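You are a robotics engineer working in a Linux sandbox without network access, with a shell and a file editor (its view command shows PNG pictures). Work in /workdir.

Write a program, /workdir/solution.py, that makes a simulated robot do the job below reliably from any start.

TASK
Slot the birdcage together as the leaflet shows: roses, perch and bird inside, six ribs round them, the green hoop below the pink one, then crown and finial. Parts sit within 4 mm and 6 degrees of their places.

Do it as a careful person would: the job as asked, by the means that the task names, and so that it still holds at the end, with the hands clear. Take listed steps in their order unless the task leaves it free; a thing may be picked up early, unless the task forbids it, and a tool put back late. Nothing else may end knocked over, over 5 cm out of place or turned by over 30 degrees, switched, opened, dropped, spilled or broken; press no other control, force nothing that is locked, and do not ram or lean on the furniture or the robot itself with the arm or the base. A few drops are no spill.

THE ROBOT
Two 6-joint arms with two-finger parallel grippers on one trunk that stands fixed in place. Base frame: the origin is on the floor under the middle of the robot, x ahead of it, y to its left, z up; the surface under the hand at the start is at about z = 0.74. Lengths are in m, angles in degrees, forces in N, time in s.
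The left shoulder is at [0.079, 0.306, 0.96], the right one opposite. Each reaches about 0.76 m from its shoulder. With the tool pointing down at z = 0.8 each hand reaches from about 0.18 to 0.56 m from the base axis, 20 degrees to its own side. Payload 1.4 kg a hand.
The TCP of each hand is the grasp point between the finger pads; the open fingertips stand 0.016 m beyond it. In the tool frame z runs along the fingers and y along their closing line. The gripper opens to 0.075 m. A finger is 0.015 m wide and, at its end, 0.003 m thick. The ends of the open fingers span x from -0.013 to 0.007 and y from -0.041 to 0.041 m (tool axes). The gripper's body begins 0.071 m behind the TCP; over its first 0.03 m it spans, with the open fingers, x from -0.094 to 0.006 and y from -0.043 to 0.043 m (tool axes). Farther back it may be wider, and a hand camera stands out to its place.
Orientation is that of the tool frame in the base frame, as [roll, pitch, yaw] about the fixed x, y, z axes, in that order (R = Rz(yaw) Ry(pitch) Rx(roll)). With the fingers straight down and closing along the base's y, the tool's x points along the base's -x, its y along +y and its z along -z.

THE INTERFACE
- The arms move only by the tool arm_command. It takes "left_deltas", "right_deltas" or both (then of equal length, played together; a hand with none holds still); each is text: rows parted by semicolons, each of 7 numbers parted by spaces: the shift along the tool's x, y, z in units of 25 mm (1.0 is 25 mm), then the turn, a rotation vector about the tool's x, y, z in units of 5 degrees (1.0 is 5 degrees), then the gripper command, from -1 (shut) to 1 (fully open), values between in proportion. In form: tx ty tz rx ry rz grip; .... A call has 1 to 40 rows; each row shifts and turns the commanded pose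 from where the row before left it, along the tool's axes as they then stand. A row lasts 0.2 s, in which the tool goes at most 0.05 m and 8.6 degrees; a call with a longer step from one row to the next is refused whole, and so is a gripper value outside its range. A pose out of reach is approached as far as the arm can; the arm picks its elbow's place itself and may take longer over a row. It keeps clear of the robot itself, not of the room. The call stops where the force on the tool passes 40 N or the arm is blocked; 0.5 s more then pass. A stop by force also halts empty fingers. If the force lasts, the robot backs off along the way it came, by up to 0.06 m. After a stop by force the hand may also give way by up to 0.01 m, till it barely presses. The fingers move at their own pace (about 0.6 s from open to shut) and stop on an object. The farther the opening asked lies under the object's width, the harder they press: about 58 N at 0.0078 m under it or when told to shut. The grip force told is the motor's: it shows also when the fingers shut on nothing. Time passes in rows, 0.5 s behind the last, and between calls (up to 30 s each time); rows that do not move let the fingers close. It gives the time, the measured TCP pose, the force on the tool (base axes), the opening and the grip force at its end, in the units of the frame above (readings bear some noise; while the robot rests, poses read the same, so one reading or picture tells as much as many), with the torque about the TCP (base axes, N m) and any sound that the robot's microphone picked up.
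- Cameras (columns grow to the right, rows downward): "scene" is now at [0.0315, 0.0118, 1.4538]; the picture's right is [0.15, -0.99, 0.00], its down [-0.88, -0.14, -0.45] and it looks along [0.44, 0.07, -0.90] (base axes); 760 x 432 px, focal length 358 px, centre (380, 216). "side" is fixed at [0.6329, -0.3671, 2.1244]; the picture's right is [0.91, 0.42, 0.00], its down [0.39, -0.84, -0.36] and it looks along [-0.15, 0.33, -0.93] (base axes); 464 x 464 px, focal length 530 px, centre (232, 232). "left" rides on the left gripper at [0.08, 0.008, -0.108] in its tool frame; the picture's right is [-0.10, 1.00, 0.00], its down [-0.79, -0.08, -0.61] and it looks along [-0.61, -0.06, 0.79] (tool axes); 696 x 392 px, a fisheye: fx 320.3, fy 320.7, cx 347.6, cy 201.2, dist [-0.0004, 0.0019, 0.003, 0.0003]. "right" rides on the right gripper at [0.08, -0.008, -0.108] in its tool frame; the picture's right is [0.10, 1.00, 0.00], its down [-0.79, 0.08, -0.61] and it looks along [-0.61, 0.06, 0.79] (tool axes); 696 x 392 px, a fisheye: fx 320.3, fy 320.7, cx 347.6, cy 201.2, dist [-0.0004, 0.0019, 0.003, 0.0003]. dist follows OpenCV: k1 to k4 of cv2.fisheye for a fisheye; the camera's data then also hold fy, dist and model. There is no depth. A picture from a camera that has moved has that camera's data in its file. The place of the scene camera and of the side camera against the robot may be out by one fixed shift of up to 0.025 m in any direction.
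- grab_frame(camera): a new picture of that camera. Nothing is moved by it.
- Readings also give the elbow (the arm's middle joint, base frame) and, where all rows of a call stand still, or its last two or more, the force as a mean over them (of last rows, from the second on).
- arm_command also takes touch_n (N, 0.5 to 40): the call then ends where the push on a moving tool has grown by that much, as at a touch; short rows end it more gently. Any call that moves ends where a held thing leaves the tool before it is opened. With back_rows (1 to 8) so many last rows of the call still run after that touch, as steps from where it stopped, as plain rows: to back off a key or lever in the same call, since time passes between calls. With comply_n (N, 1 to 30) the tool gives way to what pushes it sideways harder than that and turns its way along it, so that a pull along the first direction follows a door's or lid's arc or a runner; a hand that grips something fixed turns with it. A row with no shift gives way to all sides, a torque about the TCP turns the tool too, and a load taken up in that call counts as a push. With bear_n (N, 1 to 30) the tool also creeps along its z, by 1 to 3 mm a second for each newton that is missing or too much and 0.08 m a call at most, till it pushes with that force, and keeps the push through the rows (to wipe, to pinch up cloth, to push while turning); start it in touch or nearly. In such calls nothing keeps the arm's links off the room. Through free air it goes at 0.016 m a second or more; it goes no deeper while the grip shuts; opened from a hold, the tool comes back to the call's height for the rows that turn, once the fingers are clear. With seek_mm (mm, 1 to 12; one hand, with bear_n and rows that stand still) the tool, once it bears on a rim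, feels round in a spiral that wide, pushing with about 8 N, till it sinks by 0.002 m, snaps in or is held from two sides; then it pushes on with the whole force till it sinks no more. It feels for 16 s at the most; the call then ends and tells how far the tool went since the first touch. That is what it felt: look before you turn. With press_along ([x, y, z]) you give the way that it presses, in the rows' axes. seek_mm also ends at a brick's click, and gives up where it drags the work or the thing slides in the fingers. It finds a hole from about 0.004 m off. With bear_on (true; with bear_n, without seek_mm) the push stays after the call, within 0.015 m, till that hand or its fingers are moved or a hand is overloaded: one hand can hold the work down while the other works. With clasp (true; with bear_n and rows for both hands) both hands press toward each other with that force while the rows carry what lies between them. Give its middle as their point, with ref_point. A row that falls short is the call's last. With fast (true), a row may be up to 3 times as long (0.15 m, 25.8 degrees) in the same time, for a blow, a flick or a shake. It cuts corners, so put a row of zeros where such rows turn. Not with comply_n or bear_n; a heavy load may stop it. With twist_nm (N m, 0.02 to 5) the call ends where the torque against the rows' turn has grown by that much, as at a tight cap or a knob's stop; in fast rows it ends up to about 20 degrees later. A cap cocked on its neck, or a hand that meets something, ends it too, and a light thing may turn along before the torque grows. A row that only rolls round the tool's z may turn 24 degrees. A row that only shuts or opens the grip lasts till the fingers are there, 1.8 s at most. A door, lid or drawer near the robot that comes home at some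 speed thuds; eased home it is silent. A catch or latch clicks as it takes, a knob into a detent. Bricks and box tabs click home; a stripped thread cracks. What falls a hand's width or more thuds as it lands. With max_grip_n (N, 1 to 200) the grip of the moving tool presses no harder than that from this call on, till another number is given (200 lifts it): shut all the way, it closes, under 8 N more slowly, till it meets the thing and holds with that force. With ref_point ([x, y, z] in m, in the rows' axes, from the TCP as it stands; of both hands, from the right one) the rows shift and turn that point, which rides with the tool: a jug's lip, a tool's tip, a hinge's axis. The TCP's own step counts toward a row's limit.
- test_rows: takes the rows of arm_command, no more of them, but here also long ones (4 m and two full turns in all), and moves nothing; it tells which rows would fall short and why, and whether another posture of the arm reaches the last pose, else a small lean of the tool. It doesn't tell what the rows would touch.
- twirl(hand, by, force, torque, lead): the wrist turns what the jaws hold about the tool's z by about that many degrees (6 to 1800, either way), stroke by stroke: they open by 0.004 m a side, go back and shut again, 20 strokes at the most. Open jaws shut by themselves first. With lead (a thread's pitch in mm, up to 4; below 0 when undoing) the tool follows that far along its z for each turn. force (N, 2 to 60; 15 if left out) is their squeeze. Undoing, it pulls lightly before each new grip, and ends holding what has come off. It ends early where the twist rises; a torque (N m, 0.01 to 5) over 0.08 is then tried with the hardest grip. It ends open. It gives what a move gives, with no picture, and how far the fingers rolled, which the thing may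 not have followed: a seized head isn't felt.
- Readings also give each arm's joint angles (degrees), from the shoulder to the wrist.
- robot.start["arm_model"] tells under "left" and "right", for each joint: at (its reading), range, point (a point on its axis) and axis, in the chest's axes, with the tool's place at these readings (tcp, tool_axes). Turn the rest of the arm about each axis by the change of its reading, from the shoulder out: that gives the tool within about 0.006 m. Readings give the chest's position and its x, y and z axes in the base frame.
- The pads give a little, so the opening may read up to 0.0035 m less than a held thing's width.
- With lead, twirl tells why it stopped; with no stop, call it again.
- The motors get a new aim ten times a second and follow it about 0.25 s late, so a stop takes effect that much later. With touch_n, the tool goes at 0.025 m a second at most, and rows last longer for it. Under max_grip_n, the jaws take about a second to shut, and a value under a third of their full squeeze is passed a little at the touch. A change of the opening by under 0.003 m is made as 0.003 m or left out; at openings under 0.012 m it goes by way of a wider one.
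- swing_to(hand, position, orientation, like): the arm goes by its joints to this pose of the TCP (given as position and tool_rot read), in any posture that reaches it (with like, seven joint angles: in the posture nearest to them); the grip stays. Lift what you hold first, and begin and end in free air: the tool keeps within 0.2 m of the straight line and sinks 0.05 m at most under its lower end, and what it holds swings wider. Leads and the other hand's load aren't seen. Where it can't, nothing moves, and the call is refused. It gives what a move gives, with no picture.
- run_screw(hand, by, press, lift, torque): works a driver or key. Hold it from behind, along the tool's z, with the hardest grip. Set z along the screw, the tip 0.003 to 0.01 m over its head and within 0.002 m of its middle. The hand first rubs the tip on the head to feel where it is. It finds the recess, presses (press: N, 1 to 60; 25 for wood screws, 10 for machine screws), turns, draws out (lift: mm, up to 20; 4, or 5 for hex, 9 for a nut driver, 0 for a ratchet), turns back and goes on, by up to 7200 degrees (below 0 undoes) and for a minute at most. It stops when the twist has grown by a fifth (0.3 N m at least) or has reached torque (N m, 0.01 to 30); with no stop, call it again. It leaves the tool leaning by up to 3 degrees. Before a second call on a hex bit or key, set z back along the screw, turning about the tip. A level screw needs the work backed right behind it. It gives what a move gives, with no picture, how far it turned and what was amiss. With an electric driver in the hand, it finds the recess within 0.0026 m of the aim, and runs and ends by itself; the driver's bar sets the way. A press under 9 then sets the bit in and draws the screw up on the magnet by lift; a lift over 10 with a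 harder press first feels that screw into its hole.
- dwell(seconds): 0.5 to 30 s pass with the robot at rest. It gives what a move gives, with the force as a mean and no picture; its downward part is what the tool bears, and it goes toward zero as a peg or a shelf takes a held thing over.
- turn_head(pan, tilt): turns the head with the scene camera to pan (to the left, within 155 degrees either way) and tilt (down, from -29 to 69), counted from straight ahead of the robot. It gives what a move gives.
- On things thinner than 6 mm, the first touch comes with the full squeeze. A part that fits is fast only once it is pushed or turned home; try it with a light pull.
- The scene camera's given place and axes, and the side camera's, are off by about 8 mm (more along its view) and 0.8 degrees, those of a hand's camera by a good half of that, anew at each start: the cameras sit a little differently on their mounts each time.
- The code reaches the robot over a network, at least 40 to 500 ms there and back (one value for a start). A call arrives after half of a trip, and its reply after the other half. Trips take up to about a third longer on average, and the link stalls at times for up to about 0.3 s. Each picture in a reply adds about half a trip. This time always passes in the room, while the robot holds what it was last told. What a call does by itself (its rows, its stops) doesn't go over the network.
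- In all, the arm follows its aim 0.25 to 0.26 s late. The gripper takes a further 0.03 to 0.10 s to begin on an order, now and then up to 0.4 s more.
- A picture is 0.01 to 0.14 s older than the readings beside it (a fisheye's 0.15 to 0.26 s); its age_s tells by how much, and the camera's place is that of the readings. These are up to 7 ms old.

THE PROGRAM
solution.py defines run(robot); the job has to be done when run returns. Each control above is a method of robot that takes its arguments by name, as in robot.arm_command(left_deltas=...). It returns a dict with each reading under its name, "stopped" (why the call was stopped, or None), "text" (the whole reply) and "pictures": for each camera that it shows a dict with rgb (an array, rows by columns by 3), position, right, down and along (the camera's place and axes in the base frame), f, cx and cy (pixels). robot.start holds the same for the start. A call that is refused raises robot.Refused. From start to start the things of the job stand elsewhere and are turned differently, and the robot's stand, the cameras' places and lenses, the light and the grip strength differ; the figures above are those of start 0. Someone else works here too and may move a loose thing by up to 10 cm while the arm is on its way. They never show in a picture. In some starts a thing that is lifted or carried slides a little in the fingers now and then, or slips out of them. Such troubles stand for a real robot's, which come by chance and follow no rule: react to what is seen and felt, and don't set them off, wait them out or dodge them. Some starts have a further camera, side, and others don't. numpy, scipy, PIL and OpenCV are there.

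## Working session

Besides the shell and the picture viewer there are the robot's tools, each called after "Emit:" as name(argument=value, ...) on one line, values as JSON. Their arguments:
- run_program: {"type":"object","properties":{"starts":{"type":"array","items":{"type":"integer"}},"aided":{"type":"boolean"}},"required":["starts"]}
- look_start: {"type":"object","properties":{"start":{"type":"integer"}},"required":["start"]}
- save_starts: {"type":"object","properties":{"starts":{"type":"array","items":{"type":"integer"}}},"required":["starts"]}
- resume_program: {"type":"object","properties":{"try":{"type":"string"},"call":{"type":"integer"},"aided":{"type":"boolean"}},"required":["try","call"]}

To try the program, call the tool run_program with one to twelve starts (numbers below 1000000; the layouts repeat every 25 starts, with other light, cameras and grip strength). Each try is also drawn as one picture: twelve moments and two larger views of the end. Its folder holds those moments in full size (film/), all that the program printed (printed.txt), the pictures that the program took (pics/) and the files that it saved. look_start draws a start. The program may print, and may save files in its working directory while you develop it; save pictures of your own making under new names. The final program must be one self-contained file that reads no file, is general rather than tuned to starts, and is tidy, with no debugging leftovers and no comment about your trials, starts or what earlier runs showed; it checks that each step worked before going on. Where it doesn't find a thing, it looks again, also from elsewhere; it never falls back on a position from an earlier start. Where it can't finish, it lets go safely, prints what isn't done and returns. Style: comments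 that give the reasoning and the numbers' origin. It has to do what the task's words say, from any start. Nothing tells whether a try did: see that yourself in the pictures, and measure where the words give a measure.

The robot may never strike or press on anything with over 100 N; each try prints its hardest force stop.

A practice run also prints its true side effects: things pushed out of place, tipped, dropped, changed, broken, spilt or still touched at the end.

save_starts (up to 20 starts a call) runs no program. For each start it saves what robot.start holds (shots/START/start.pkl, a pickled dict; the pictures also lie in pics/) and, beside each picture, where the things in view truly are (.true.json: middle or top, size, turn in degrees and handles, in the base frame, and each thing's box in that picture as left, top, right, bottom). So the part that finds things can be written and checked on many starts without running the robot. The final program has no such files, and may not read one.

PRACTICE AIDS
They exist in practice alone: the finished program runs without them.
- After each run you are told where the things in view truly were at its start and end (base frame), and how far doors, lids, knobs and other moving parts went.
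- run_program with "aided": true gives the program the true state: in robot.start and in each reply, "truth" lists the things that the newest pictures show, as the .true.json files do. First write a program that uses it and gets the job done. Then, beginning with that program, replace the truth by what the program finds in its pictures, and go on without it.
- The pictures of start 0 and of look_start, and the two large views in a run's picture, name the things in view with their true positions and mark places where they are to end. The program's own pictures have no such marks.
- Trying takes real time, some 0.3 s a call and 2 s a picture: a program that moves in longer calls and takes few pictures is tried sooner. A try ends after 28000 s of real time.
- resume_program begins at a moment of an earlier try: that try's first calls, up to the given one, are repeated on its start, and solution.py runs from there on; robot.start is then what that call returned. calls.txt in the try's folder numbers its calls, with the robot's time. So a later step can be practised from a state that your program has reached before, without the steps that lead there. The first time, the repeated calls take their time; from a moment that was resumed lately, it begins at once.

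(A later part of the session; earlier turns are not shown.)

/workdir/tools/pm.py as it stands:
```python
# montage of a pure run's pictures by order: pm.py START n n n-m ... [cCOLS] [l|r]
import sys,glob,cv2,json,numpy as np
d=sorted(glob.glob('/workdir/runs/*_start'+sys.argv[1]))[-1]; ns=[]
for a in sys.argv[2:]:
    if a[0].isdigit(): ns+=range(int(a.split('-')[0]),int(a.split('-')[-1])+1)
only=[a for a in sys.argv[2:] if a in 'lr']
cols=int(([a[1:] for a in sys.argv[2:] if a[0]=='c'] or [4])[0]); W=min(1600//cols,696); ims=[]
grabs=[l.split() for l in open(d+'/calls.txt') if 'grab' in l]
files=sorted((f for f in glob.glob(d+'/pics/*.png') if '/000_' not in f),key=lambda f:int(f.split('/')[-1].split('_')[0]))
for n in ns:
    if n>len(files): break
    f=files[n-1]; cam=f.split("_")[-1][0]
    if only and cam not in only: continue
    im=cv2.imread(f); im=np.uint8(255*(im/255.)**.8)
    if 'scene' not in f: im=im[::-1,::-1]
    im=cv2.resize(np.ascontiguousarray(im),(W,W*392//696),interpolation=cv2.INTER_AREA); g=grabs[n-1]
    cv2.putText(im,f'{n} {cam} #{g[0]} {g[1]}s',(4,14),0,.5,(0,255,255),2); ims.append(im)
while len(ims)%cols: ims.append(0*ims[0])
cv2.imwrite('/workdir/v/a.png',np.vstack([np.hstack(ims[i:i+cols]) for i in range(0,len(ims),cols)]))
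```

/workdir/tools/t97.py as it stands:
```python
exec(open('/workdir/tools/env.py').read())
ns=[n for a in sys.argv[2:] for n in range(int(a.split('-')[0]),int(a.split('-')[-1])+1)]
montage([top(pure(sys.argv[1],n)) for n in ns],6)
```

```bash
cd /workdir; cat src/j_find.py; cat src/f_fit.py
```

```text
# ----------------------------------------------------------------------------------------------
# Finding loose parts: patches of a part's colour, then every way that it can lie, then its outline
# ----------------------------------------------------------------------------------------------

MAIN_COLOUR = {"rose": "rose", "perch": "gold", "bird": "blue", "rib": "white", "green hoop": "green",
               "pink hoop": "pink", "crown": "gold", "finial": "white"}

# The turns in which each shape comes to rest on a level top. The bird's round body lets it roll a long way over.
RESTS = {"rose": [Y * 0, Y * 61, Y * 145], "perch": [Y * 91, Y * 180], "finial": [Y * 0, Y * 90], "crown": [Y * 0],
         "bird": [X * side * roll for side in (-1, 1) for roll in (76, 90, 105, 120, 135)] + [Y * -46, Y * -160],
         "rib": [X * -90, X * 90], "green hoop": [Y * 0], "pink hoop": [Y * 0]}
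PEG_DEPTH = {"rose": 8, "perch": 10, "bird": 8, "finial": 8}

Sighting = collections.namedtuple("Sighting", "score T covariance")
CONVINCING = 0.62       # a part in plain view scores 0.7 to 0.9, a patch that only has its colour under 0.6


def evidence(view, pixels, colours, known, depth=0.0):
    """For each colour, from 0 to 1: how far these pixels show it rather than what is known to be there.

    Where something known stands nearer than depth, or an arm is in the way, nothing can be told: 0.4."""
    eye, rays, rgb = view.T[:3, 3], view.rays(pixels), sample(view.balanced, pixels)
    ground = view.on_level(pixels, 0)
    expected = np.where(in_box(ground, MAT), COLOUR_NAMES.index("mat"), COLOUR_NAMES.index("wood"))
    nearest = np.full(len(rays), np.inf)
    for solid, T in [*known, *view.screens]:
        distance, colour = solid.cast(T, eye, rays)
        expected, nearest = np.where(distance < nearest, colour, expected), np.minimum(distance, nearest)
    blind = (nearest < depth) | ~view.shows(pixels) | behind_balls(eye, rays, np.inf, view.arms)
    usual = likeness(rgb, expected)
    return [np.where(blind, 0.4, (likeness(rgb, c) + 0.04) / (likeness(rgb, c) + usual + 0.16)) for c in colours]


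def patches(view, kind, known):
    """The middles of the patches on the table that have a part's colour and about its size, largest first."""
    solid, colour = SOLIDS[kind], COLOUR_NAMES.index(MAIN_COLOUR[kind])
    v, u = np.nonzero(likeness(cv2.GaussianBlur(view.balanced, (0, 0), 0.8), colour) > 0.4)
    ground = view.on_level(np.c_[u, v], 10)
    keep = in_box(ground, (TABLE_FRONT - 30, LEAFLET_FRONT, -650, 650))
    keep[keep] = evidence(view, np.c_[u, v][keep], [colour], known)[0] > 0.6
    mask = np.zeros((view.height, view.width), np.uint8)
    mask[v[keep], u[keep]] = 1
    mask = cv2.morphologyEx(cv2.morphologyEx(mask, cv2.MORPH_OPEN, np.ones((2, 2))), cv2.MORPH_CLOSE, np.ones((5, 5)))
    _, _, stats, middles = cv2.connectedComponentsWithStats(mask)
    mm = np.linalg.norm(view.on_level(middles[1:], 10) - view.T[:3, 3], axis=1) / view.f[0]
    share = stats[1:, 4] * mm ** 2 / (len(solid.skin()) * 2.5 ** 2 / 5)       # a shape shows about a fifth of its skin
    fits = (share > 0.15) & (share < 6) & (mm < 2.6) & (stats[1:, 4] > 12)
    return middles[1:][fits][np.argsort(-share[fits])]


def rest_poses(kind, view, pixel):
    """Every way in which a part can lie with its middle seen at this pixel, and whether the ground there is level."""
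    solid, eye, ray = SOLIDS[kind], view.T[:3, 3], view.rays(pixel)
    large, level = solid.radius > 50, 0.0
    for _ in range(2):
        spot = view.on_level(pixel, level + (3 if large else 12))
        around = support_under(spot + solid.radius * np.outer([0.3, 0.6, 0.9], heading(np.arange(0, 360, 10))).reshape(-1, 3))
        level = np.percentile(around, 96 if large else 50)
    poses = []
    for rest in RESTS[kind]:
        standing = kind in ROUND and rest[1] % 180 == 0
        height = -((solid.all_corners - solid.middle) @ turn(rest)[2]).min()
        middle = eye + ray * (level + height - eye[2]) / ray[2]
        for yaw in range(0, 1 if standing else 180 if "hoop" in kind else 360, 6 if large else 15):
            R = turn(Z * yaw) @ turn(rest)
            poses.append(pose(R, middle - R @ solid.middle))
    return np.array(poses), np.ptp(around) == 0


def in_holes(kind, view, pixel):
    """The poses of a part that stands with its peg in one of the strip's holes and is seen at this pixel."""
    holes = [hole for hole in STRIP_HOLES if kind in PEG_DEPTH
             and np.linalg.norm(view.on_level(pixel, STRIP_TOP + SOLIDS[kind].middle[2]) - hole - SOLIDS[kind].middle) < 14]
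    return [pose(turn(Z * yaw), hole) for hole in holes for yaw in range(0, 1 if kind in ROUND else 360, 15)]


class Cutout:
    """The evidence round one pixel on a coarse raster, against which a part's filled outline is scored."""

    def __init__(self, view, kind, pixel, known):
        self.view, self.solid, self.pixel = view, SOLIDS[kind], pixel
        distance = np.linalg.norm(view.on_level(pixel, 10) - view.T[:3, 3])
        cell = 2.0 if self.solid.radius > 50 else 1.2                          # mm
        self.step, self.half = cell * view.f[0] / distance, int(1.3 * self.solid.radius / cell) + 5
        self.slack, self.weight = int(0.6 * self.solid.radius / cell), 1 / distance
        grid = np.mgrid[-self.half - self.slack:self.half + self.slack + 1, -self.half - self.slack:self.half + self.slack + 1]
        self.main = COLOUR_NAMES.index(MAIN_COLOUR[kind])
        self.colours = sorted(set(self.solid.colours))
        maps = evidence(view, pixel + self.step * grid[::-1].reshape(2, -1).T, self.colours, known, distance - 25)
        self.maps = {c: m.reshape(grid[0].shape).astype(np.float32) for c, m in zip(self.colours, maps)}

    def score(self, T, slide=True):
        """How well the part at T covers the evidence, 0 to 1, and T slid along the ground to where it does so best."""
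        solid, size = self.solid, 2 * self.half + 1
        spots = (self.view.pixels(carry(T, solid.all_corners)) - self.pixel) / self.step + self.half
        pieces = np.split(np.int32(spots * 8), np.cumsum([len(c) for c in solid.corners])[:-1])
        label = np.zeros((size, size), np.uint8)
        for k in np.argsort(-np.linalg.norm(carry(T, solid.middles) - self.view.T[:3, 3], axis=1)):
            cv2.fillConvexPoly(label, cv2.convexHull(pieces[k]), int(solid.colours[k]) + 1, shift=3)
        rim = (cv2.dilate(label, np.ones((7, 7), np.uint8)) > 0) & (label == 0)
        i = j = self.slack
        if slide:
            stencil = np.float32(label == self.main + 1) - 0.5 * np.float32(rim)
            j, i = cv2.minMaxLoc(cv2.matchTemplate(self.maps[self.main], stencil, cv2.TM_CCORR))[3]
        maps = {c: m[i:i + size, j:j + size] for c, m in self.maps.items()}
        # The small pieces of another colour tell which way a part points, so they count double.
        weights = {c: (label == c + 1) * (1 if c == self.main else 2) for c in self.colours}
        score = (sum(np.sum(weights[c] * maps[c]) for c in self.colours)
                 / (sum(map(np.sum, weights.values())) + np.sum(np.maximum(maps[self.main][rim] - 0.3, 0)) + 1))
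        height = carry(T, solid.middle)[2]
        there = self.view.on_level(self.pixel + self.step * np.array([[j - self.slack, i - self.slack], [0, 0]]), height)
        return score, shifted(T, there[0] - there[1])


def about_middle(solid, T, mm, degrees):
    """A covariance given about a part's middle, told about its origin."""
    return spread_at(spread_of(mm, degrees), -T[:3, :3] @ solid.middle)


def seen_by(views, point):
    return [view for view in views if unhidden(view, point[None], view.screens, 25)[0]]


def sight_at(views, kind, pixel, known, hunches=()):
    """The likeliest pose of a part at a pixel of the first view, judged in all. hunches: poses it is thought to have."""
    solid, view = SOLIDS[kind], views[0]
    cutout, (poses, level) = Cutout(view, kind, pixel, known), rest_poses(kind, view, pixel)
    trials = [(*cutout.score(T), 0.5 if level else 3.0) for T in poses]
    trials += [(*cutout.score(T, False), 0.3) for T in in_holes(kind, view, pixel)]
    trials = [t for t in sorted(trials, key=lambda t: -t[0])[:24] if t[0] > 0.3]
    if not trials and not hunches:
        return Sighting(0.0, None, None)
    middle = carry(hunches[0] if hunches else trials[0][1], solid.middle)
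    others = [Cutout(v, kind, v.pixels(middle), known) for v in seen_by(views[1:], middle)[:2]]

    def joint(score, T):
        return np.average([score] + [c.score(T, False)[0] for c in others], weights=[c.weight for c in (cutout, *others)])

    chosen = []
    for _, T, give in sorted(trials, key=lambda t: -joint(*t[:2])):
        if len(chosen) < 4 and all(difference(kind, T, U)[1] > 25 or g != give for U, g in chosen):
            chosen.append((T, give))
    found = []
    for T, give in [*chosen, *((T, 1.0) for T in hunches)]:
        tip = 8 if kind == "bird" or give > 1 else 2.5
        fit = fit_solid(solid, T, about_middle(solid, T, [3, 3, give], [tip, tip, 8]),
                        [c.view for c in (cutout, *others)], known, tries=500)
        corners = carry(fit.T, solid.all_corners)
        score = (fit.support + joint(cutout.score(fit.T, False)[0], fit.T)) / 2
        found.append(Sighting(score * ((corners[:, 2] - ground_under(corners)).min() > -8), fit.T, fit.covariance))
    return max(found, key=lambda s: s.score)


def sightings(views, kind, known, wanted):
    """Up to so many parts of a kind that the views show and that aren't among the known things."""
    spots = [(np.linalg.norm(view.on_level(pixel, 10) - view.T[:3, 3]), k, pixel)
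             for k, view in enumerate(views) for pixel in patches(view, kind, known)[:6]]
    found = []
    for _, k, pixel in sorted(spots, key=lambda s: s[0]):
        middles = [carry(s.T, SOLIDS[kind].middle) for s in found]
        if any(np.linalg.norm(views[k].on_level(pixel, m[2]) - m) < SOLIDS[kind].radius for m in middles):
            continue
        sighting = sight_at([views[k], *views[:k], *views[k + 1:]], kind, pixel, known)
        if sighting.score > CONVINCING and all(difference(kind, sighting.T, s.T)[0] > 15 for s in found):
            found.append(sighting)
        if sum(s.score > CONVINCING + 0.15 for s in found) >= wanted:
            break
    return sorted(found, key=lambda s: -s.score)[:wanted]


def floor_shift(views, floor):
    """Roughly how far the cage's floor lies from this pose: where a white disc with no white round it fits best."""
    cells = np.mgrid[-60:61, -60:61].transpose(1, 2, 0) * 4.0
    points, white = np.c_[cells.reshape(-1, 2) + floor[:2, 3], np.full(121 * 121, FLOOR_TOP)], 0
    for view in views:
        rgb = sample(view.balanced, view.pixels(points))
        white += unhidden(view, points, view.screens) * (likeness(rgb, COLOUR_NAMES.index("white")) - 0.5)
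    radius = np.linalg.norm(cells[35:-35, 35:-35], axis=-1)
    stencil = np.select([radius < FLOOR_RADIUS, radius < 100], [1.0, -1.0])
    j, i = cv2.minMaxLoc(cv2.matchTemplate(np.float32(white.reshape(121, 121)), np.float32(stencil), cv2.TM_CCORR))[3]
    return np.r_[cells[i + 25, j + 25], 0]


def difference(kind, A, B):
    """How many mm and degrees lie between two poses of a part, not counting turns that leave it the same."""
    middle = SOLIDS[kind].middle
    apart = np.linalg.norm(carry(A, middle) - carry(B, middle))
    if kind in ROUND:
        return apart, angle_between(A[:3, 2], B[:3, 2])
    return apart, min(np.linalg.norm(step_between(A, B @ twin)[3:]) for twin in twins(kind))
# ----------------------------------------------------------------------------------------------
# Fitting a shape's outline to the edges in one or more pictures
# ----------------------------------------------------------------------------------------------

def likeness(rgb, colour):
    """From 0 to 1: how well white-balanced colours go with an entry (or array of entries) of COLOURS."""
    log, entry = np.log(np.maximum(rgb, 0) + 0.04), COLOUR_TABLE[colour]
    light = np.log(np.maximum(rgb.mean(-1), 0) + 0.04)
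    off = (((log[..., 0] - log[..., 1] - entry[..., 0]) / entry[..., 2]) ** 2
           + ((log[..., 2] - log[..., 1] - entry[..., 1]) / entry[..., 3]) ** 2
           + ((light - np.clip(light, entry[..., 4], entry[..., 5])) / 0.2) ** 2)
    return np.exp(-0.5 * np.maximum(off - 1, 0))


def behind_balls(eye, rays, distance, balls):
    offsets = np.reshape(balls[0], (-1, 3)) - eye
    along = rays @ offsets.T
    return ((np.sum(offsets ** 2, 1) - along ** 2 < np.square(balls[1])) & (along > balls[1])
            & (along < np.reshape(distance, (-1, 1)))).any(1)


def in_sight(eye, points, screens, balls, slack=1.0):
    rays, distance = unit(points - eye), np.linalg.norm(points - eye, axis=1)
    free = ~behind_balls(eye, rays, distance, balls)
    for solid, T in screens:
        free[free] = solid.cast(T, eye, rays[free])[0] > distance[free] - slack
    return free


def unhidden(view, points, screens, slack=1.0):
    """Which points the camera sees past the arms and the given (solid, pose) pairs."""
    free = view.shows(view.pixels(points))
    free[free] = in_sight(view.T[:3, 3], points[free], screens, view.arms, slack)
    return free


def outline(solid, T, view, screens=(), pitch=2.0):
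    """Visible outline points about pitch pixels apart: place, outward direction, colour inside, roughness."""
    eye = view.T[:3, 3]
    local_eye = (eye - T[:3, 3]) @ T[:3, :3]
    points, outward, colours = [], [], []
    for corners, middle, colour in zip(solid.corners, solid.middles, solid.colours):
        sight, offsets = unit(middle - local_eye), corners - local_eye
        right = unit(np.array([sight[1] - 0.3 * sight[2], 0.5 * sight[2] - sight[0], 0.3 * sight[0] - 0.5 * sight[1]]))
        flat = offsets @ np.array([right, np.cross(sight, right)]).T / np.maximum(offsets @ sight, 1)[:, None] * view.f[0]
        loop = cv2.convexHull(flat.astype(np.float32), returnPoints=False)[:, 0]
        loop = np.r_[loop, loop[0]]
        way = np.r_[0, np.cumsum(np.linalg.norm(np.diff(flat[loop], axis=0), axis=1) + 1e-9)]
        stops = np.arange(min(pitch, way[-1]) / 2, way[-1], pitch)
        k = np.searchsorted(way, stops) - 1
        edges = corners[loop[k + 1]] - corners[loop[k]]
        found = corners[loop[k]] + edges * ((stops - way[k]) / (way[k + 1] - way[k]))[:, None]
        points.append(found)
        outward.append(np.cross(edges, found - local_eye))
        colours.append(np.full(len(found), colour))
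    local, colours = np.vstack(points), np.concatenate(colours)
    points, outward = carry(T, local), unit(np.vstack(outward)) @ T[:3, :3].T
    distance = np.linalg.norm(points - eye, axis=1)
    pixel = (distance / view.f[0])[:, None] * outward
    keep = solid.cast(T, eye, unit(points + 1.0 * pixel - eye))[1] != colours
    reach, inside = solid.cast(T, eye, unit(points[keep] - 1.0 * pixel[keep] - eye))
    keep[keep] = (inside == colours[keep]) & (reach > distance[keep] - 0.6 * solid.radius - 3)
    for side in (-2, 2):
        keep[keep] = unhidden(view, points[keep] + side * pixel[keep], screens)
    return points[keep], outward[keep], colours[keep], solid.rough(local[keep])


GRID_LINE = -1      # in place of a colour: a thin light line on the mat rather than an edge


def edge_strength(line, colours):
    """Along rows of colours half a pixel apart: a signal that peaks at edges, and each place's worth as one."""
    inside, outside = (line[:, :-8] + line[:, 1:-7]) / 2, (line[:, 8:] + line[:, 7:-1]) / 2
    change, tint = line[:, 6:-2] + line[:, 5:-3] - line[:, 3:-5] - line[:, 2:-6], unit(inside + outside + 0.05)
    size = np.sqrt(np.sum(change ** 2, -1) + 3 * np.sum(np.cross(change, tint) ** 2, -1))
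    # Thin lines and shadows leave the tint alike on both sides, so tint counts more than brightness.
    jump = outside - inside
    contrast = np.sqrt(np.sum(jump ** 2, -1) + 12 * np.sum(np.cross(jump, tint) ** 2, -1))
    contrast /= np.linalg.norm(inside + outside, axis=-1) / 2 + 0.15
    weight = (contrast ** 2 / (contrast ** 2 + 0.2 ** 2) * (0.15 + 0.85 * likeness(inside, colours[:, None]))
              * (1 - 0.5 * likeness(outside, colours[:, None])))
    return size, weight


def line_strength(line):
    light = np.log(line.sum(-1) + 0.1)
    ridge = (light[:, 3:-5] + light[:, 4:-4] + light[:, 5:-3]) / 3 - (light[:, :-8] + light[:, 8:]) / 2
    sides = np.minimum(*(likeness(side, COLOUR_NAMES.index("mat")) for side in (line[:, :-8], line[:, 8:])))
    return ridge, sides * np.maximum(ridge, 0) ** 2 / (ridge ** 2 + 0.035 ** 2)


def edge_candidates(view, pixels, normals, colours, reach):
    """The four likeliest edges on each search line: offsets (px) and weights from 0 to 1."""
    step = 0.5
    offsets = np.arange(-reach - 3, reach + 3.01, step)
    spots, along = pixels[:, None] + offsets[:, None] * normals[:, None], normals[:, None, ::-1] * [1, -1]
    if colours[0] == GRID_LINE:
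        size, weight = line_strength(sum(sample(view.balanced, spots + k * along) for k in (-2.4, -0.8, 0.8, 2.4)) / 4)
    else:
        size, weight = edge_strength(sum(sample(view.balanced, spots + k * along) for k in (-0.5, 0.5)) / 2, colours)
    before, here, after = size[:, :-2], size[:, 1:-1], size[:, 2:]
    weight = weight[:, 1:-1] * ((here > before) & (here >= after))
    places = offsets[5:-5] + step * np.clip((before - after) / np.minimum(2 * (before + after - 2 * here), -1e-9), -1, 1)
    best = np.argsort(-weight, 1)[:, :4]
    return np.take_along_axis(places, best, 1), np.take_along_axis(weight, best, 1)


Fit = collections.namedtuple("Fit", "T covariance support count weakest")


def fit_edges(outlines, guess, covariance, rounds=4, tries=1500, swell=0.01):
    """The pose near guess whose outlines lie best on edges. outlines(T) gives (view, outline) pairs.

    covariance is the guess's, for a step about its origin; swell is by how many pixels each outline as a whole may be
    fatter or thinner than the shape's. support is the share of all points that found their edge, weakest the least
    such share of any one outline that has points enough to tell."""
    dice, prior = np.random.default_rng(1), np.linalg.inv(covariance)
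    T, spread = guess, covariance
    for round_ in range(rounds):
        J, places, weights, blur = [], [], [], []
        for view, (points, outward, colours, rough) in outlines(T):
            if len(points):
                pixels = view.pixels(points)
                normals = view.pixels(points + 0.1 * outward) - pixels
                scale = np.linalg.norm(normals, axis=1) * 10
                J.append(np.c_[outward, np.radians(np.cross(points - T[:3, 3], outward))] * scale[:, None])
                reach = int(np.clip(2.5 * np.sqrt(np.sum(J[-1] @ spread * J[-1], 1).max()) + 3, 4, 40))
                found = edge_candidates(view, pixels, unit(normals), colours, reach)
                places.append(found[0]), weights.append(found[1]), blur.append(rough * scale)
        if sum(map(len, J)) < 12:
            return Fit(guess, covariance, 0.0, 0, 0.0)
        ends = np.cumsum([len(rows) for rows in J])[:-1]
        J, places, weights, blur = np.vstack(J), np.vstack(places), np.vstack(weights), np.concatenate(blur)
        home, x = step_between(T, guess), np.zeros(6)
        # Neighbouring points err together: about ten of them count as one measurement.
        worth = 0.1
        if round_ < rounds - 2:
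            some = slice(None, None, len(J) // 150 + 1)
            cloud = spread
            for width in (2.5, 1.8, 1.3):
                steps = np.vstack([x, x + dice.standard_normal((tries, 6)) @ np.linalg.cholesky(cloud).T])
                miss = ((steps @ J[some].T)[..., None] - places[some]).astype(np.float32)
                score = (weights[some] * np.exp(-0.5 * miss ** 2 / (width ** 2 + blur[some, None] ** 2))).max(2).mean(1)
                score = 3 * worth * len(J) * score - 0.5 * np.sum((steps - home) @ prior * (steps - home), 1)
                top = steps[np.argsort(-score)[:25]]
                x, cloud = top[0], (top - top[0]).T @ (top - top[0]) / len(top) + 0.003 * spread
        J = np.c_[J, block_diag(*np.split(np.ones((len(J), 1)), ends))]         # the swells are further unknowns
        x, home = (np.pad(step, (0, len(ends) + 1)) for step in (x, home))
        belief = block_diag(prior, np.eye(len(ends) + 1) / swell ** 2)
        for width in (1.5, 1.5, 1.0, 1.0, 0.8, 0.8):
            variance = (width ** 2 + blur ** 2)[:, None]
            miss = places - (J @ x)[:, None]
            match = weights * np.exp(-0.5 * miss ** 2 / variance)
            share = worth * match / (match.sum(1, keepdims=True) + 0.12) / (0.4 ** 2 + blur[:, None] ** 2)
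            H = (J.T * share.sum(1)) @ J + belief
            x = x + np.linalg.solve(H, J.T @ (share * miss).sum(1) + belief @ (home - x))
        T, doubt = nudged(T, x[:6]), np.linalg.inv(H)[:6, :6]
        spread = 0.12 * spread + 4 * doubt
    support = np.minimum(1.6 * (weights * np.exp(-0.5 * miss ** 2 / (1.2 ** 2 + blur[:, None] ** 2))).max(1), 1)
    weakest = min([support.mean()] + [some.mean() for some in np.split(support, ends) if len(some) >= 25])
    return Fit(T, doubt, support.mean(), len(J), weakest)


def fit_solid(solid, guess, covariance, views, screens=(), **options):
    """Each view brings its own fingers as screens; further screens are whatever else may stand in the way."""
    pitch = 2.0 if solid.radius < 50 else 3.5
    return fit_edges(lambda T: [(v, outline(solid, T, v, [*v.screens, *screens], pitch)) for v in views],
                     guess, covariance, **options)


def line_marks(a, b, colour):
    """Points 1 mm apart on a sharp edge or a grid line, as rows of place, tangent, outward direction and colour."""
    a, b = np.array(a, float), np.array(b, float)
    count = int(np.linalg.norm(b - a))
    return np.c_[a + (np.arange(count)[:, None] + 0.5) / count * (b - a),
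                 np.tile(np.r_[unit(b - a), np.cross(unit(b - a), Z), colour], (count, 1))]


def box_marks(sides, z, colour, angle=0):
    corners = carry(pose(turn(Z * angle)), [(sides[i], sides[j], z) for i, j in ((0, 2), (1, 2), (1, 3), (0, 3), (0, 2))])
    return np.vstack([line_marks(a, b, COLOUR_NAMES.index(colour)) for a, b in zip(corners, corners[1:])])


def circle_marks(centre, radius, colour):
    out = heading(np.arange(0, 360, 57.3 / radius))
    return np.c_[centre + radius * out, np.cross(Z, out), out, np.full(len(out), COLOUR_NAMES.index(colour))]


EDGE_MARKS = np.vstack([box_marks(MAT, 0, "mat"), box_marks(RACK, RACK_TOP, "wood"), box_marks(STRIP, STRIP_TOP, "wood")])
GRID_MARKS = np.vstack([line_marks((x, GRID[2], 0), (x, GRID[3], 0), GRID_LINE) for x in range(GRID[0], GRID[1] + 1, CELL)]
                       + [line_marks((GRID[0], y, 0), (GRID[1], y, 0), GRID_LINE) for y in range(GRID[2], GRID[3] + 1, CELL)])
FLOOR_MARKS = np.vstack([circle_marks(Z * FLOOR_TOP, FLOOR_RADIUS, "white"), circle_marks(Z * FLOOR_TOP, 3.55, "hole")]
                        + [circle_marks(heading(angle) * ROSE_RADIUS + Z * FLOOR_TOP, 2.6, "hole") for angle in ROSE_ANGLES]
                        + [box_marks((SLOT_RADIUS - 8.1, SLOT_RADIUS + 8.1, -2, 2), FLOOR_TOP, "hole", angle)
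                           for angle in SLOT_ANGLES])
LOCATED = 0.58          # a true fit of the board has a support of 0.65 to 0.95, one that is a cell off about 0.5


def marks_outline(marks, T, view, screens):
    """Those of the marks, carried by T, that a picture shows, in the form of an outline."""
    points, colours = carry(T, marks[:, :3]), marks[:, 9].astype(int)
    tangents, outward = marks[:, 3:6] @ T[:3, :3].T, marks[:, 6:9] @ T[:3, :3].T
    eye, pixels = view.T[:3, 3], view.pixels(points)
    across = unit(np.cross(tangents, points - eye))
    squeeze, scale = np.sum(across * outward, 1), view.f[0] / np.linalg.norm(points - eye, axis=1)
    # Thinned out evenly in the picture; the floor's holes count most, as they are what the parts go into.
    sorts = [colours == GRID_LINE, colours == COLOUR_NAMES.index("hole")]
    pitch, width, rough = (np.select(sorts, values, rest) for values, rest in (([9, 1.5], 5), ([2.9, 1.8], 10), ([0, 0.1], 0.6)))
    way = np.cumsum(np.minimum(np.linalg.norm(view.pixels(points + tangents) - pixels, axis=1) / pitch, 1))
    keep = (np.diff(np.floor(way), prepend=0) > 0) & view.shows(pixels, 6) & (np.abs(squeeze) * scale * width > 1)
    keep[keep] = unhidden(view, points[keep] + 0.3 * Z, [*view.screens, *screens], 3)
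    return points[keep], (across * np.sign(squeeze)[:, None])[keep], colours[keep], rough[keep]


def fit_move(outlines, guess, covariance, rounds, tries=1500):
    """The move that brings (view, outline) pairs, all as one, onto edges. covariance is for steps about the origin."""
    return fit_edges(lambda T: [(view, (carry(T, points), outward @ T[:3, :3].T, *rest))
                                for view, (points, outward, *rest) in outlines], guess, covariance, rounds, tries)


def landmark_outline(solid, T, view, things):
    """The outline of a thing that has some play where it stands, and so counts for less than the board's marks."""
    *shape, rough = outline(solid, T, view, view.screens + [thing for thing in things if thing[1] is not T], 6.0)
    return (*shape, rough + 1.0)


def locate_camera(view, covariance, screens, floor=None, landmarks=()):
    """Fits the board into a picture taken from about view.T, with the cage's floor if its pose is given, and with
    any landmarks, which are (solid, pose) pairs. Returns a Fit of the camera's pose."""
    lines, *edges = [(view, marks_outline(marks, T, view, screens))
                     for marks, T in ((GRID_MARKS, np.eye(4)), (EDGE_MARKS, np.eye(4)), (FLOOR_MARKS, floor)) if T is not None]
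    edges += [(view, landmark_outline(solid, T, view, screens)) for solid, T in landmarks]
    # The edges say which cell of the grid it is; the grid then gives the fine fit.
    eye, T = view.T[:3, 3], np.eye(4)
    covariance = spread_at(covariance, -eye)
    if np.trace(covariance[:3, :3]) > 3 * 3.0 ** 2:
        coarse = fit_move(edges, T, covariance, 4)
        T, covariance = coarse.T, np.linalg.inv(np.linalg.inv(12 * coarse.covariance) + np.linalg.inv(covariance))
    fit = fit_move([*edges, lines], T, covariance, 3, 600)
    return fit._replace(T=inverse(fit.T) @ view.T, covariance=spread_at(fit.covariance, eye))


# Where the hand cameras are meant to sit, as the start's data give it. Each is really some mm off.
MOUNT = {"left": pose(turn([-28.47, -31.37, 91.74]), [79.9, 7.7, -107.6]),
         "right": pose(turn([-30.55, -27.71, 81.08]), [79.9, -7.7, -107.6])}


def find_mount(hand, views):
    """The camera's true place on the gripper, from the outline of the open fingers in its own pictures."""
    def finger_edges(view, T):
        z, low = np.arange(15, -48, -1.0), np.arange(15, -20, -0.7)
        thick, back = np.interp(-z, -FINGER[:, 0], FINGER[:, 2]), np.interp(low, [-20, -10, 0, 8, 16],
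                                                                            [-31.8, -25.6, -19.2, -12.6, -5.4])
        points, outward = [], []
        for side in (-1, 1):
            for curve, out in ((np.c_[0 * z + FINGER_FRONT, side * (view.opening / 2 + thick), z], side * Y),
                               (np.c_[back, 0 * low + side * view.opening / 2, low], -side * Y)):
                curve = carry(T, curve)
                across = unit(np.cross(np.gradient(curve, axis=0), curve - view.T[:3, 3]))
                points.append(curve), outward.append(across * np.sign(across @ out)[:, None])
        points = np.vstack(points)
        return points, np.vstack(outward), np.full(len(points), COLOUR_NAMES.index("dark")), np.zeros(len(points))

    views = [copy.copy(view) for view in views]
    for view in views:
        view.T = MOUNT[hand]
    fit = fit_edges(lambda T: [(v, finger_edges(v, T)) for v in views], np.eye(4),
                    spread_at(spread_of(4.5, 0.3), -MOUNT[hand][:3, 3]), 5)
    return inverse(fit.T) @ MOUNT[hand], fit.support
```

```bash
cd /workdir; export OMP_NUM_THREADS=1 OPENBLAS_NUM_THREADS=1; time python tools/t97.py 74 140-157; for s in 74 83 104; do echo == $s; cat runs/024_start$s/printed.txt; done
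```

```text
== 74
Trying again, as the rib meets something over its place
Trying again, as the rib has turned too far in the fingers
The rib is out of its place again.
The rib is out of its place again.
The rib is out of its place again.
The rib is out of its place again.
The rib is out of its place again.
Trying again, as the fingers shut to 0 mm on the rib
The rose is out of its place again.
The rose is out of its place again.
Trying again, as neither hand can get at the rose
The bird is out of its place again.
Trying again, as neither hand can get at the rose
Trying again, as neither hand can get at the rose
The rose is out of its place again.
Trying again, as there is no clear way for the right hand
Trying again, as there is no clear way for the right hand
Trying again, as there is no clear way for the right hand
Trying again, as there is no clear way for the right hand
Trying again, as there is no clear way for the right hand
Trying again, as there is no clear way for the right hand
Trying again, as there is no clear way for the right hand
Trying again, as there is no clear way for the right hand
Trying again, as there is no clear way for the right hand
Trying again, as there is no clear way for the right hand
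Trying again, as there is no clear way for the right hand
Trying again, as there is no clear way for the right hand
Trying again, as there is no clear way for the right hand
Trying again, as there is no clear way for the right hand
Trying again, as there is no clear way for the right hand
Trying again, as there is no clear way for the right hand
Trying again, as there is no clear way for the right hand
Trying again, as there is no clear way for the right hand
Trying again, as there is no clear way for the right hand
Trying again, as there is no clear way for the right hand
Trying again, as there is no clear way for the right hand
Trying again, as there is no clear way for the right hand
Trying again, as there is no clear way for the right hand
Trying again, as there is no clear way for the right hand
Trying again, as there is no clear way for the right hand
Trying again, as there is no clear way for the right hand
Not in place: rose, rose, rose, bird, rib, rib, rib, rib, rib, rib, green hoop, pink hoop, crown, finial
== 83
Trying again, as the rib meets something over its place
Trying again, as the rib doesn't come to stand over its place
The rib is out of its place again.
Trying again, as the rib is no longer where it was
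Trying again, as the rib is no longer where it was
Trying again, as the rib is no longer where it was
Trying again, as the finial sits 7 mm and 2 degrees off its place
Not in place: rose, rose, rose, bird
== 104
Trying again, as the rose is no longer where it was
Trying again, as the fingers have no room at the rose
Trying again, as the rose doesn't go into its place
Trying again, as the rib meets something over its place
Trying again, as the rib doesn't go into its place
Trying again, as the rib doesn't go into its place
The rib is out of its place again.
The rib is out of its place again.
The rib is out of its place again.
The rib is out of its place again.
The rib is out of its place again.
Trying again, as the rib is not to be seen in its place
The rose is out of its place again.
The rose is out of its place again.
The bird is out of its place again.
Trying again, as the rose is no longer where it was
The rose is out of its place again.
The perch is out of its place again.
Trying again, as neither hand can get at the rose
Trying again, as the rose is no longer where it was
Trying again, as the rose is no longer where it was
Trying again, as the rose is no longer where it was
Trying again, as the rose is no longer where it was
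Trying again, as the rose is no longer where it was
Trying again, as the rose is no longer where it was
Trying again, as the rose is no longer where it was
Trying again, as the rose is no longer where it was
Trying again, as the rose is no longer where it was
Not in place: rose, rose, rose, perch, bird, rib, rib, rib, rib, rib, rib, green hoop, pink hoop, crown, finial
real	0m16.787s
user	0m13.265s
sys	0m0.629s
```

View /workdir/v/a.png

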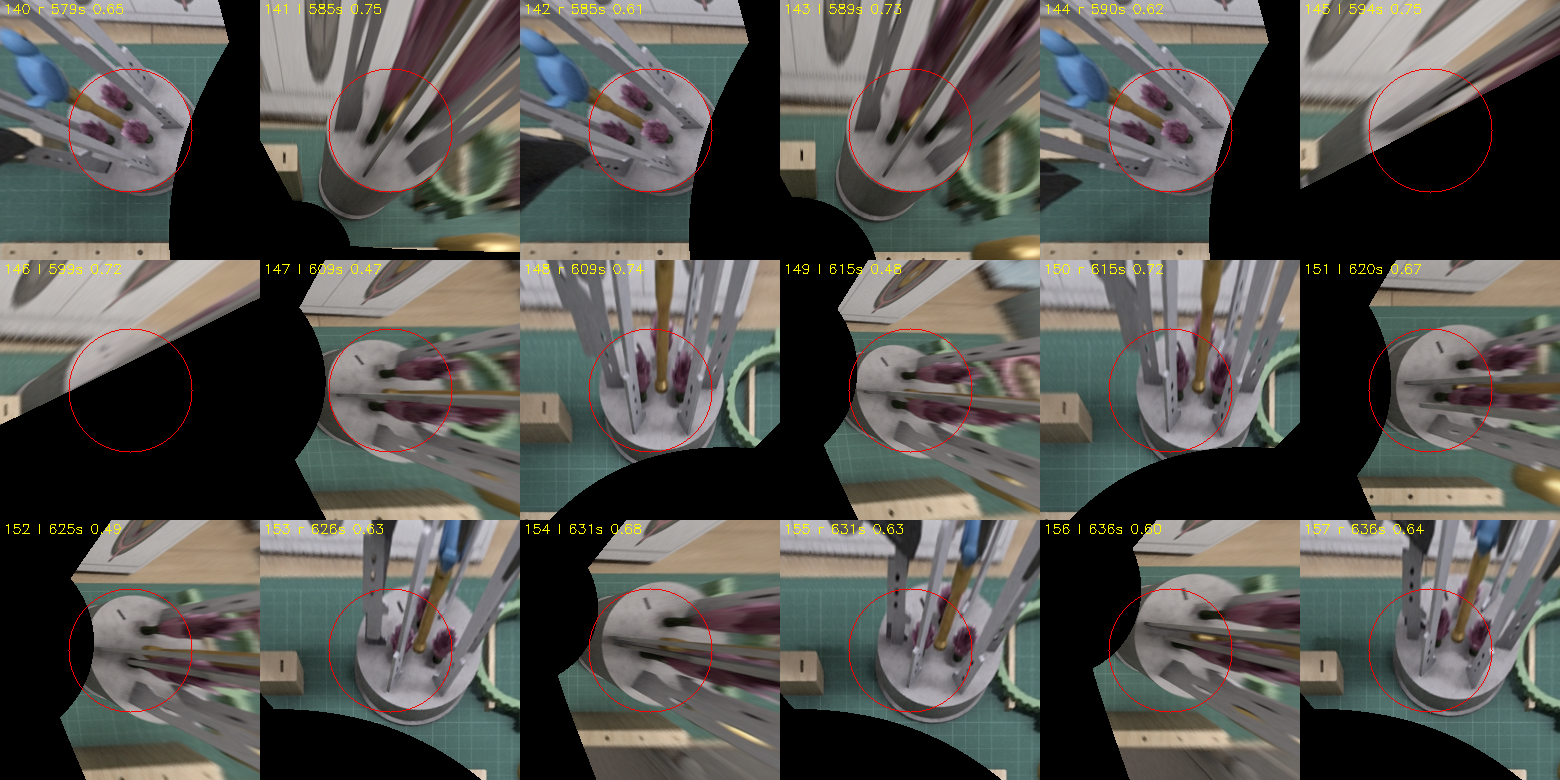

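```bash
cd /workdir; cat src/h_rig.py; cat src/i_grasps.py | head -70
```

```text
# ----------------------------------------------------------------------------------------------
# The robot, seen from the board: true poses go in and come out, rows and readings stay in here.
# ----------------------------------------------------------------------------------------------

class Trouble(Exception):
    """A step did not work out; the caller looks again and tries anew."""


class Rig:
    def __init__(self, robot):
        self.robot, self.reply = robot, robot.start
        first = {name: View(robot.start["pictures"][name]) for name in ("scene", *HANDS)}
        self.white = dict.fromkeys(first, np.float32([180, 180, 180]))
        self.mount, self.finger_views = dict(MOUNT), {hand: [] for hand in HANDS}
        self.board, places = find_board(first.values()), []         # in the base frame
        self.floor = np.eye(4)                                      # the cage's floor, in the board's frame
        for name, view in first.items():
            self._balance(name, view)
            view.T = inverse(self.board) @ view.told
            fit = locate_camera(view, spread_of(20, 2.5), self.fixtures(), self.floor)
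            if fit.support > 0.62:
                places.append(step_between(self.board, view.told @ inverse(fit.T)) * [1, 1, 0, 0, 0, 1])
        self.board = nudged(self.board, np.median(places or [np.zeros(6)], 0))
        self.anchor = self.board                                    # the board's pose that the arms' errors count from
        self.blocked = False                                        # whether a move has fallen short lately
        self.knocks = dict.fromkeys(HANDS, 0)                       # how many moves in a row the robot had to break off
        self.error = {hand: ArmError(hand, self.reading(hand)) for hand in HANDS}
        self.aim = {hand: self.reading(hand) for hand in HANDS}     # where the rows are thought to have sent the tool
        self.asked = dict.fromkeys(HANDS, WIDEST)                   # the opening that the rows ask for
        self.first_views = [self._from_hand(hand, first[hand], self.fixtures(), (), spread_of(4, 0.5)) for hand in HANDS]
        self.first_views.append(self._from_head(first["scene"], self.fixtures()))

    def fixtures(self):
        return [(WOODWORK, np.eye(4)), (FLOOR, self.floor)]

    def reading(self, hand):
        R = Rotation.from_euler("xyz", self.reply[hand + "_tool_rot"], degrees=True).as_matrix()
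        return pose(R, np.array(self.reply[hand + "_position"]) * 1000)

    def opening(self, hand):
        return self.reply[hand + "_grip_width"] * 1000

    def force(self, hand):
        return np.linalg.norm(self.reply[hand + "_wrist_force"])

    def is_stuck(self, hand):
        """After three knocks in a row, a fourth move would only knock again."""
        return self.knocks[hand] >= 3

    def tool(self, hand):
        return inverse(self.anchor) @ self.error[hand].true_pose(self.reading(hand))[0]

    def balls(self, hand):
        centres, radii = arm_balls(hand, self.board, self.tool(hand)[None], self.opening(hand))
        return centres[0], radii

    def look(self, camera, things, cage):
        """A new picture, located against the board. things may hide the board's marks; cage is what is built so far."""
        def grab():
            return View(self.robot.grab_frame(camera=camera)["pictures"][camera])

        if camera not in HANDS:
            return self._from_head(grab(), things)
        view = self._from_hand(camera, grab(), things, cage, spread_of(2, 0.3))
        if view.has_mat and not view.located:
            # Either the picture caught the arm before it was at rest, or the board has been pushed.
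            view = self._from_hand(camera, grab(), things, cage, spread_of(12, 1.5))
        return view

    def _balance(self, camera, view):
        white = white_of(view)
        self.white[camera] = self.white[camera] if white is None else white
        view.balanced = view.rgb / self.white[camera]

    def _mark_arms(self, view, hands):
        view.screens = [(gripper_solid(round(self.opening(hand))), self.tool(hand)) for hand in HANDS]
        view.screens.append((BEAM, inverse(self.board)))
        centres, radii = map(np.concatenate, zip(*map(self.balls, hands)))
        view.arms = centres[radii > 20], radii[radii > 20] + 5

    def _from_head(self, view, things):
        self._balance("scene", view)
        self._mark_arms(view, HANDS)
        view.T = inverse(self.board) @ view.told
        fit = locate_camera(view, spread_of(20, 2.5), things, self.floor)
        view.T, view.located = fit.T, fit.support > LOCATED
        return view

    def _expect(self, hand, view):
        self._mark_arms(view, [OTHER[hand]])
        view.tool = self.tool(hand)
        view.T = view.tool @ self.mount[hand]

    def doubt(self, hand, point):
        """The covariance of the tool's pose, for steps about a point."""
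        covariance = spread_turned(self.error[hand].true_pose(self.reading(hand))[1], self.board[:3, :3].T)
        return spread_at(covariance, point - self.tool(hand)[:3, 3])

    def _from_hand(self, hand, view, things, cage, leeway):
        """Finds where a hand's picture was taken from, and learns the arm's error from that."""
        self._balance(hand, view)
        view.opening = self.opening(hand)
        if len(self.finger_views[hand]) < 4 and self.asked[hand] > 30:
            self.finger_views[hand].append(view)
            self.mount[hand] = find_mount(hand, self.finger_views[hand])[0]
        self._expect(hand, view)
        spread = 2 * self.doubt(hand, view.T[:3, 3]) + leeway
        fit = locate_camera(view, spread, things, self.floor)
        view.has_mat = fit.count > 80
        if view.has_mat:
            fit = fit if fit.support > LOCATED else locate_camera(view, spread, things)     # the floor may have been nudged
            view.located, noise = fit.support > LOCATED and fit.count > 80, 0.3 * fit.covariance + spread_of(0.1, 0.03)
        else:
            # The cage itself has to serve, though its parts have play and their edges are fainter.
            fit = locate_camera(view, spread, things, self.floor, cage)
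            view.located, noise = fit.support > 0.5 and fit.count > 100, 2 * fit.covariance + spread_of(0.5, 0.1)
        if view.located:
            found = fit.T @ inverse(self.mount[hand])
            noise = spread_at(noise, (found - fit.T)[:3, 3])
            # What the arm's own error can't account for is put down to the board, which lies loose on the table.
            surprise, doubt = step_between(found, view.tool), self.doubt(hand, view.tool[:3, 3]) + noise
            if view.has_mat and np.linalg.norm(surprise[:2]) > 3 + 3 * np.sqrt(np.trace(doubt[:2, :2])):
                self.anchor = self.anchor @ nudged(np.eye(4), surprise * [1, 1, 0, 0, 0, 1], found[:3, 3])
            self.correct(hand, view, found, noise)
        return view

    def correct(self, hand, view, found, noise):
        """Takes in where the tool was found to be, and sets the picture that it has just taken right by that."""
        self.error[hand].learn(self.reading(hand), self.anchor @ found, spread_turned(noise, self.board[:3, :3]))
        # The robot's limits go by its readings, so plans need the board where the readings of both arms put it.
        self.board = shifted(self.anchor, -np.mean([error.mean_shift() for error in self.error.values()], 0))
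        misread = joints_for(hand, self.board @ found)[0] - joints_for(hand, self.reading(hand))[0]
        MISREAD[hand] += (misread - MISREAD[hand]) / min(len(self.error[hand].sights), 12)      # a running mean
        self._expect(hand, view)

    def send(self, hand, aims, pace=40.0, opening=None, pressing=False, **options):
        """Plays rows through these poses, which are readings, at pace mm a row (one for all, or one each); then sets
        the jaws to opening. Returns why the robot stopped or fell short, or None."""
        def size(A, B, mm):
            change = step_between(A, B)
            return max(np.linalg.norm(change[:3]) / mm, np.linalg.norm(change[3:]) / min(8.0, mm / 3))

        if aims and self.is_stuck(hand):
            raise Trouble("the %s arm is stuck" % hand)
        wanted, aims, stops = aims, [within_reach(hand, aim) for aim in aims], [self.aim[hand]]
        lack = np.linalg.norm((wanted[-1] - aims[-1])[:3, 3]) if aims else 0
        self.blocked |= lack > 1.5
        for aim, after, mm in zip(aims, [*aims[1:], None], np.broadcast_to(pace, len(aims))):
            if after is None or size(stops[-1], after, mm) > 1:
                change, count = step_between(stops[-1], aim), int(size(stops[-1], aim, mm)) + 1
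                stops += [nudged(stops[-1], change * k / count) for k in range(1, count + 1)]
        rows = [(B, inverse(A) @ B, self.asked[hand]) for A, B in zip(stops, stops[1:])]
        if opening is not None and (opening != self.asked[hand] or not rows):
            rows.append((stops[-1], np.eye(4), opening))
        for first in range(0, len(rows), 40):
            part = rows[first:first + 40]
            text = "; ".join("%.4f " * 6 % (*S[:3, 3] / 25, *turn_of(S[:3, :3]) / 5) + "%.3f" % (2 * jaws / WIDEST - 1)
                             for _, S, jaws in part)
            self.reply = self.robot.arm_command(**{hand + "_deltas": text}, **options)
            # A row that is out of reach ends the call, but isn't told as a stop.
            short = next((why for key, why in self.reply.items() if "out of reach" in key), None)
            stopped, read, error = self.reply["stopped"] or short, self.reading(hand), self.error[hand]
            self.blocked |= bool(short)
            if aims:
                self.knocks[hand] = self.knocks[hand] + 1 if re.search("its limit|blocked", self.reply["stopped"] or "") else 0
            if stopped:
                self.aim[hand] = read
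                error.moved_to(read)
                return stopped
            for aim, _, _ in part[:-1]:
                if abs(joints_for(hand, aim)[0][0] - error.last_joints[0]) > 0.5:
                    error.moved_to(aim)
            error.moved_to(read)
            self.aim[hand], _, self.asked[hand] = part[-1]
            if not pressing:
                # A free tool comes to rest a millimetre off its aim, now here, now there; a larger miss means
                # that the aim wasn't where it was thought to be.
                miss = step_between(self.aim[hand], read)
                self.aim[hand] = nudged(self.aim[hand], miss * (1.0 if np.abs(miss).max() > 3 else 0.6))
        return "it is out of reach" if lack > 5 else None

    def follow(self, hand, way, **options):
        return self.send(hand, [self.error[hand].reading_for(self.anchor @ T) for T in way], **options)

    def move(self, hand, goal, pace=12.0, **options):
        return self.follow(hand, straight(self.tool(hand), goal), pace=pace, **options)

    def shift(self, hand, *offsets, pace=12.0, **options):
        """Straight moves to these offsets from the present aim, so that nothing else is asked of the joints."""
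        return self.send(hand, [shifted(self.aim[hand], self.board[:3, :3] @ by) for by in offsets], pace=pace, **options)

    def withdraw(self, hand, by):
        """A move from where the tool is rather than from its aim, so that it leaves off pressing and drags nothing."""
        return self.send(hand, [shifted(self.reading(hand), self.board[:3, :3] @ by)], pace=5)

    def settle(self, hand, goal, within, point=np.zeros(3), tries=3):
        """Sends the tool to goal again till a point that rides with it is within so many mm, height counting half."""
        for _ in range(tries):
            if np.linalg.norm((carry(goal, point) - carry(self.tool(hand), point)) * [1, 1, 0.5]) < within:
                return
            if self.move(hand, goal):
                raise Trouble("the %s hand was stopped" % hand)

    def set_jaws(self, hand, opening, force=200):
        self.asked[hand] = opening
        self.send(hand, [], opening=opening, pressing=True, max_grip_n=force)
# ----------------------------------------------------------------------------------------------
# Grasps, and where each part belongs
# ----------------------------------------------------------------------------------------------

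# G is the tool's pose in the part's frame. cost ranks them: 0 for a firm, plain hold, 3 for a makeshift.
Grasp = collections.namedtuple("Grasp", "G width cost")
SPARE = 18              # the jaws open by so much more than the part is wide, where there is room


def fan(centre, closing, width, cost=0.0, depths=(7,), both_ways=True, step=15):
    """All grasps that close along one line, the fingers coming from any side. depth: the line's z in the tool."""
    closing = unit(closing)
    first = unit(np.cross(closing, Z if abs(closing[2]) < 0.9 else X))
    grasps = []
    for y in (closing, -closing)[:1 + both_ways]:
        for angle, depth in itertools.product(range(0, 360, step), depths):
            z = turn(y * angle) @ first
            x = np.cross(y, z)
            # The pad's middle lies further back in x the further up the finger it is.
            grasps.append(Grasp(pose(np.c_[x, y, z], np.array(centre) - depth * z + 0.3 * (14 - depth) * x), width,
                                cost + 0.15 * max(depth - 7, 0)))
    return grasps


def off_a_top(grasps, up, underside):
    """For a flat part that lies on the mat: these grasps raised till the fingertips end 1 mm over its underside."""
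    raised = []
    for G, width, cost in grasps:
        if G[:3, 2] @ up < -0.6:
            lowest = (carry(G, FINGERTIP) @ up).min()
            raised.append(Grasp(shifted(G, up * (underside + 1 - lowest)), width, cost + 1))
    return raised


def rib_grasps():
    """By its faces at various heights, or, less firmly, by its edges. The lower, the nearer the hold is to the tab."""
    grasps = [g for r, z, cost in ((63, 22, 0.5), (60.5, 50, 0), (59, 75, 0), (55.5, 100, 0.2), (52.5, 120, 0.8), (24, 149, 3.5))
              for g in fan([r - SLOT_RADIUS, 0, z], Y, RIB_THICKNESS, cost, depths=(3, 9))]
    for r, z, width, cost in ((63.2, 22, 18, 2.4), (60, 58, 12.5, 2.8), (59, 75, 14, 3.0)):
        edges = fan([r - SLOT_RADIUS, 0, z], X, width, cost)
        grasps += edges + off_a_top(edges, Y, -RIB_THICKNESS / 2) + off_a_top(edges, -Y, -RIB_THICKNESS / 2)
    return grasps


def bird_grasps():
    """Across the wings; by the tail; from the peg's tip to the back; from beak to tail; by the head; or round the
    breast, one pad in the hollow behind the head."""
    grasps = fan([-1, 0, 15], Y, 22, depths=(7, 11)) + fan([-22, 0, 16.5], [0.42, 0, 0.91], 2, 3.0, depths=(9, 13))
    grasps += fan([-2, 0, 8.5], [-0.15, 0, 1], 34, 3.5, depths=(8, 12)) + fan([0, 0, 22], [1, 0, 0.15], 53, 2.2, depths=(8, 12))
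    grasps += [g for yaw in (50, 70, 90, 110, 130) for g in fan([13.5, 0, 27], heading(yaw), 14, 3.5, depths=(11,))]
    spine, nape = turn(-Y * 32)[:, 0], turn(-Y * 32)[:, 2]      # a plane square to nape touches both back and head
    for lean in range(-60, 61, 15):
        around = fan([8.3, 0, 18.5], turn(spine * lean) @ nape, 23, 1.0 + abs(lean) / 100, depths=(8, 12))
        grasps += [g for g in around if abs(g.G[:3, 2] @ spine) < 0.6]
    return grasps


def hoop_grasps(inner):
    return fan([-inner - 26, 0, 3], Y, 14, depths=(10, 13), step=5)


def without_clashes(kind, grasps):
    """Those grasps whose open fingers come in clear of the part itself, and that shut on nothing wider."""
    tree, kept = cKDTree(SOLIDS[kind].skin(1.5)), []
    for grasp in grasps:
        gaps = []
        for opening, back in ((grasp.width + 4, 0), (grasp.width + SPARE, 15), (grasp.width + SPARE, 35)):
            centres, radii = gripper_balls(round(opening))
            gaps.append(tree.query(carry(grasp.G, centres - Z * back), distance_upper_bound=50)[0] - radii)
            gaps.append(gaps[-1][centres[:, 2] < -70] - 4)          # the body keeps further off than the fingers
```

```bash
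cd /workdir; head -5 runs/024_start74/calls.txt; awk '$2>585 && $2<628' runs/024_start74/calls.txt | cut -c1-260; ls runs/024_start74 runs/024_start74/film; python tools/pm.py 74 143-150 c3
```

```text
1 4.7 s arm_command
2 7.2 s arm_command
3 7.3 s grab_frame
4 8.2 s grab_frame
5 9.0 s grab_frame
344 585.1 s grab_frame
345 585.4 s grab_frame
346 587.4 s arm_command
347 588.9 s arm_command
348 589.1 s grab_frame
349 589.5 s grab_frame
350 593.3 s arm_command
351 593.5 s grab_frame
352 596.4 s arm_command
353 597.4 s arm_command
354 599.1 s arm_command
355 599.3 s grab_frame
356 604.6 s arm_command
357 608.4 s arm_command
358 608.6 s grab_frame
359 609.1 s grab_frame
360 612.8 s arm_command
361 613.9 s arm_command
362 614.8 s arm_command
363 615.0 s grab_frame
364 615.4 s grab_frame
365 619.3 s arm_command
366 619.5 s grab_frame
367 621.5 s arm_command
368 624.9 s arm_command
369 625.1 s grab_frame
370 625.5 s grab_frame
runs/024_start74:
calls.txt
film
film.png
pics
printed.txt
solution.py

runs/024_start74/film:
00_0s.png
01_44s.png
02_99s.png
03_147s.png
04_231s.png
05_330s.png
06_514s.png
07_703s.png
08_854s.png
09_950s.png
10_1131s.png
11_1339s.png
```

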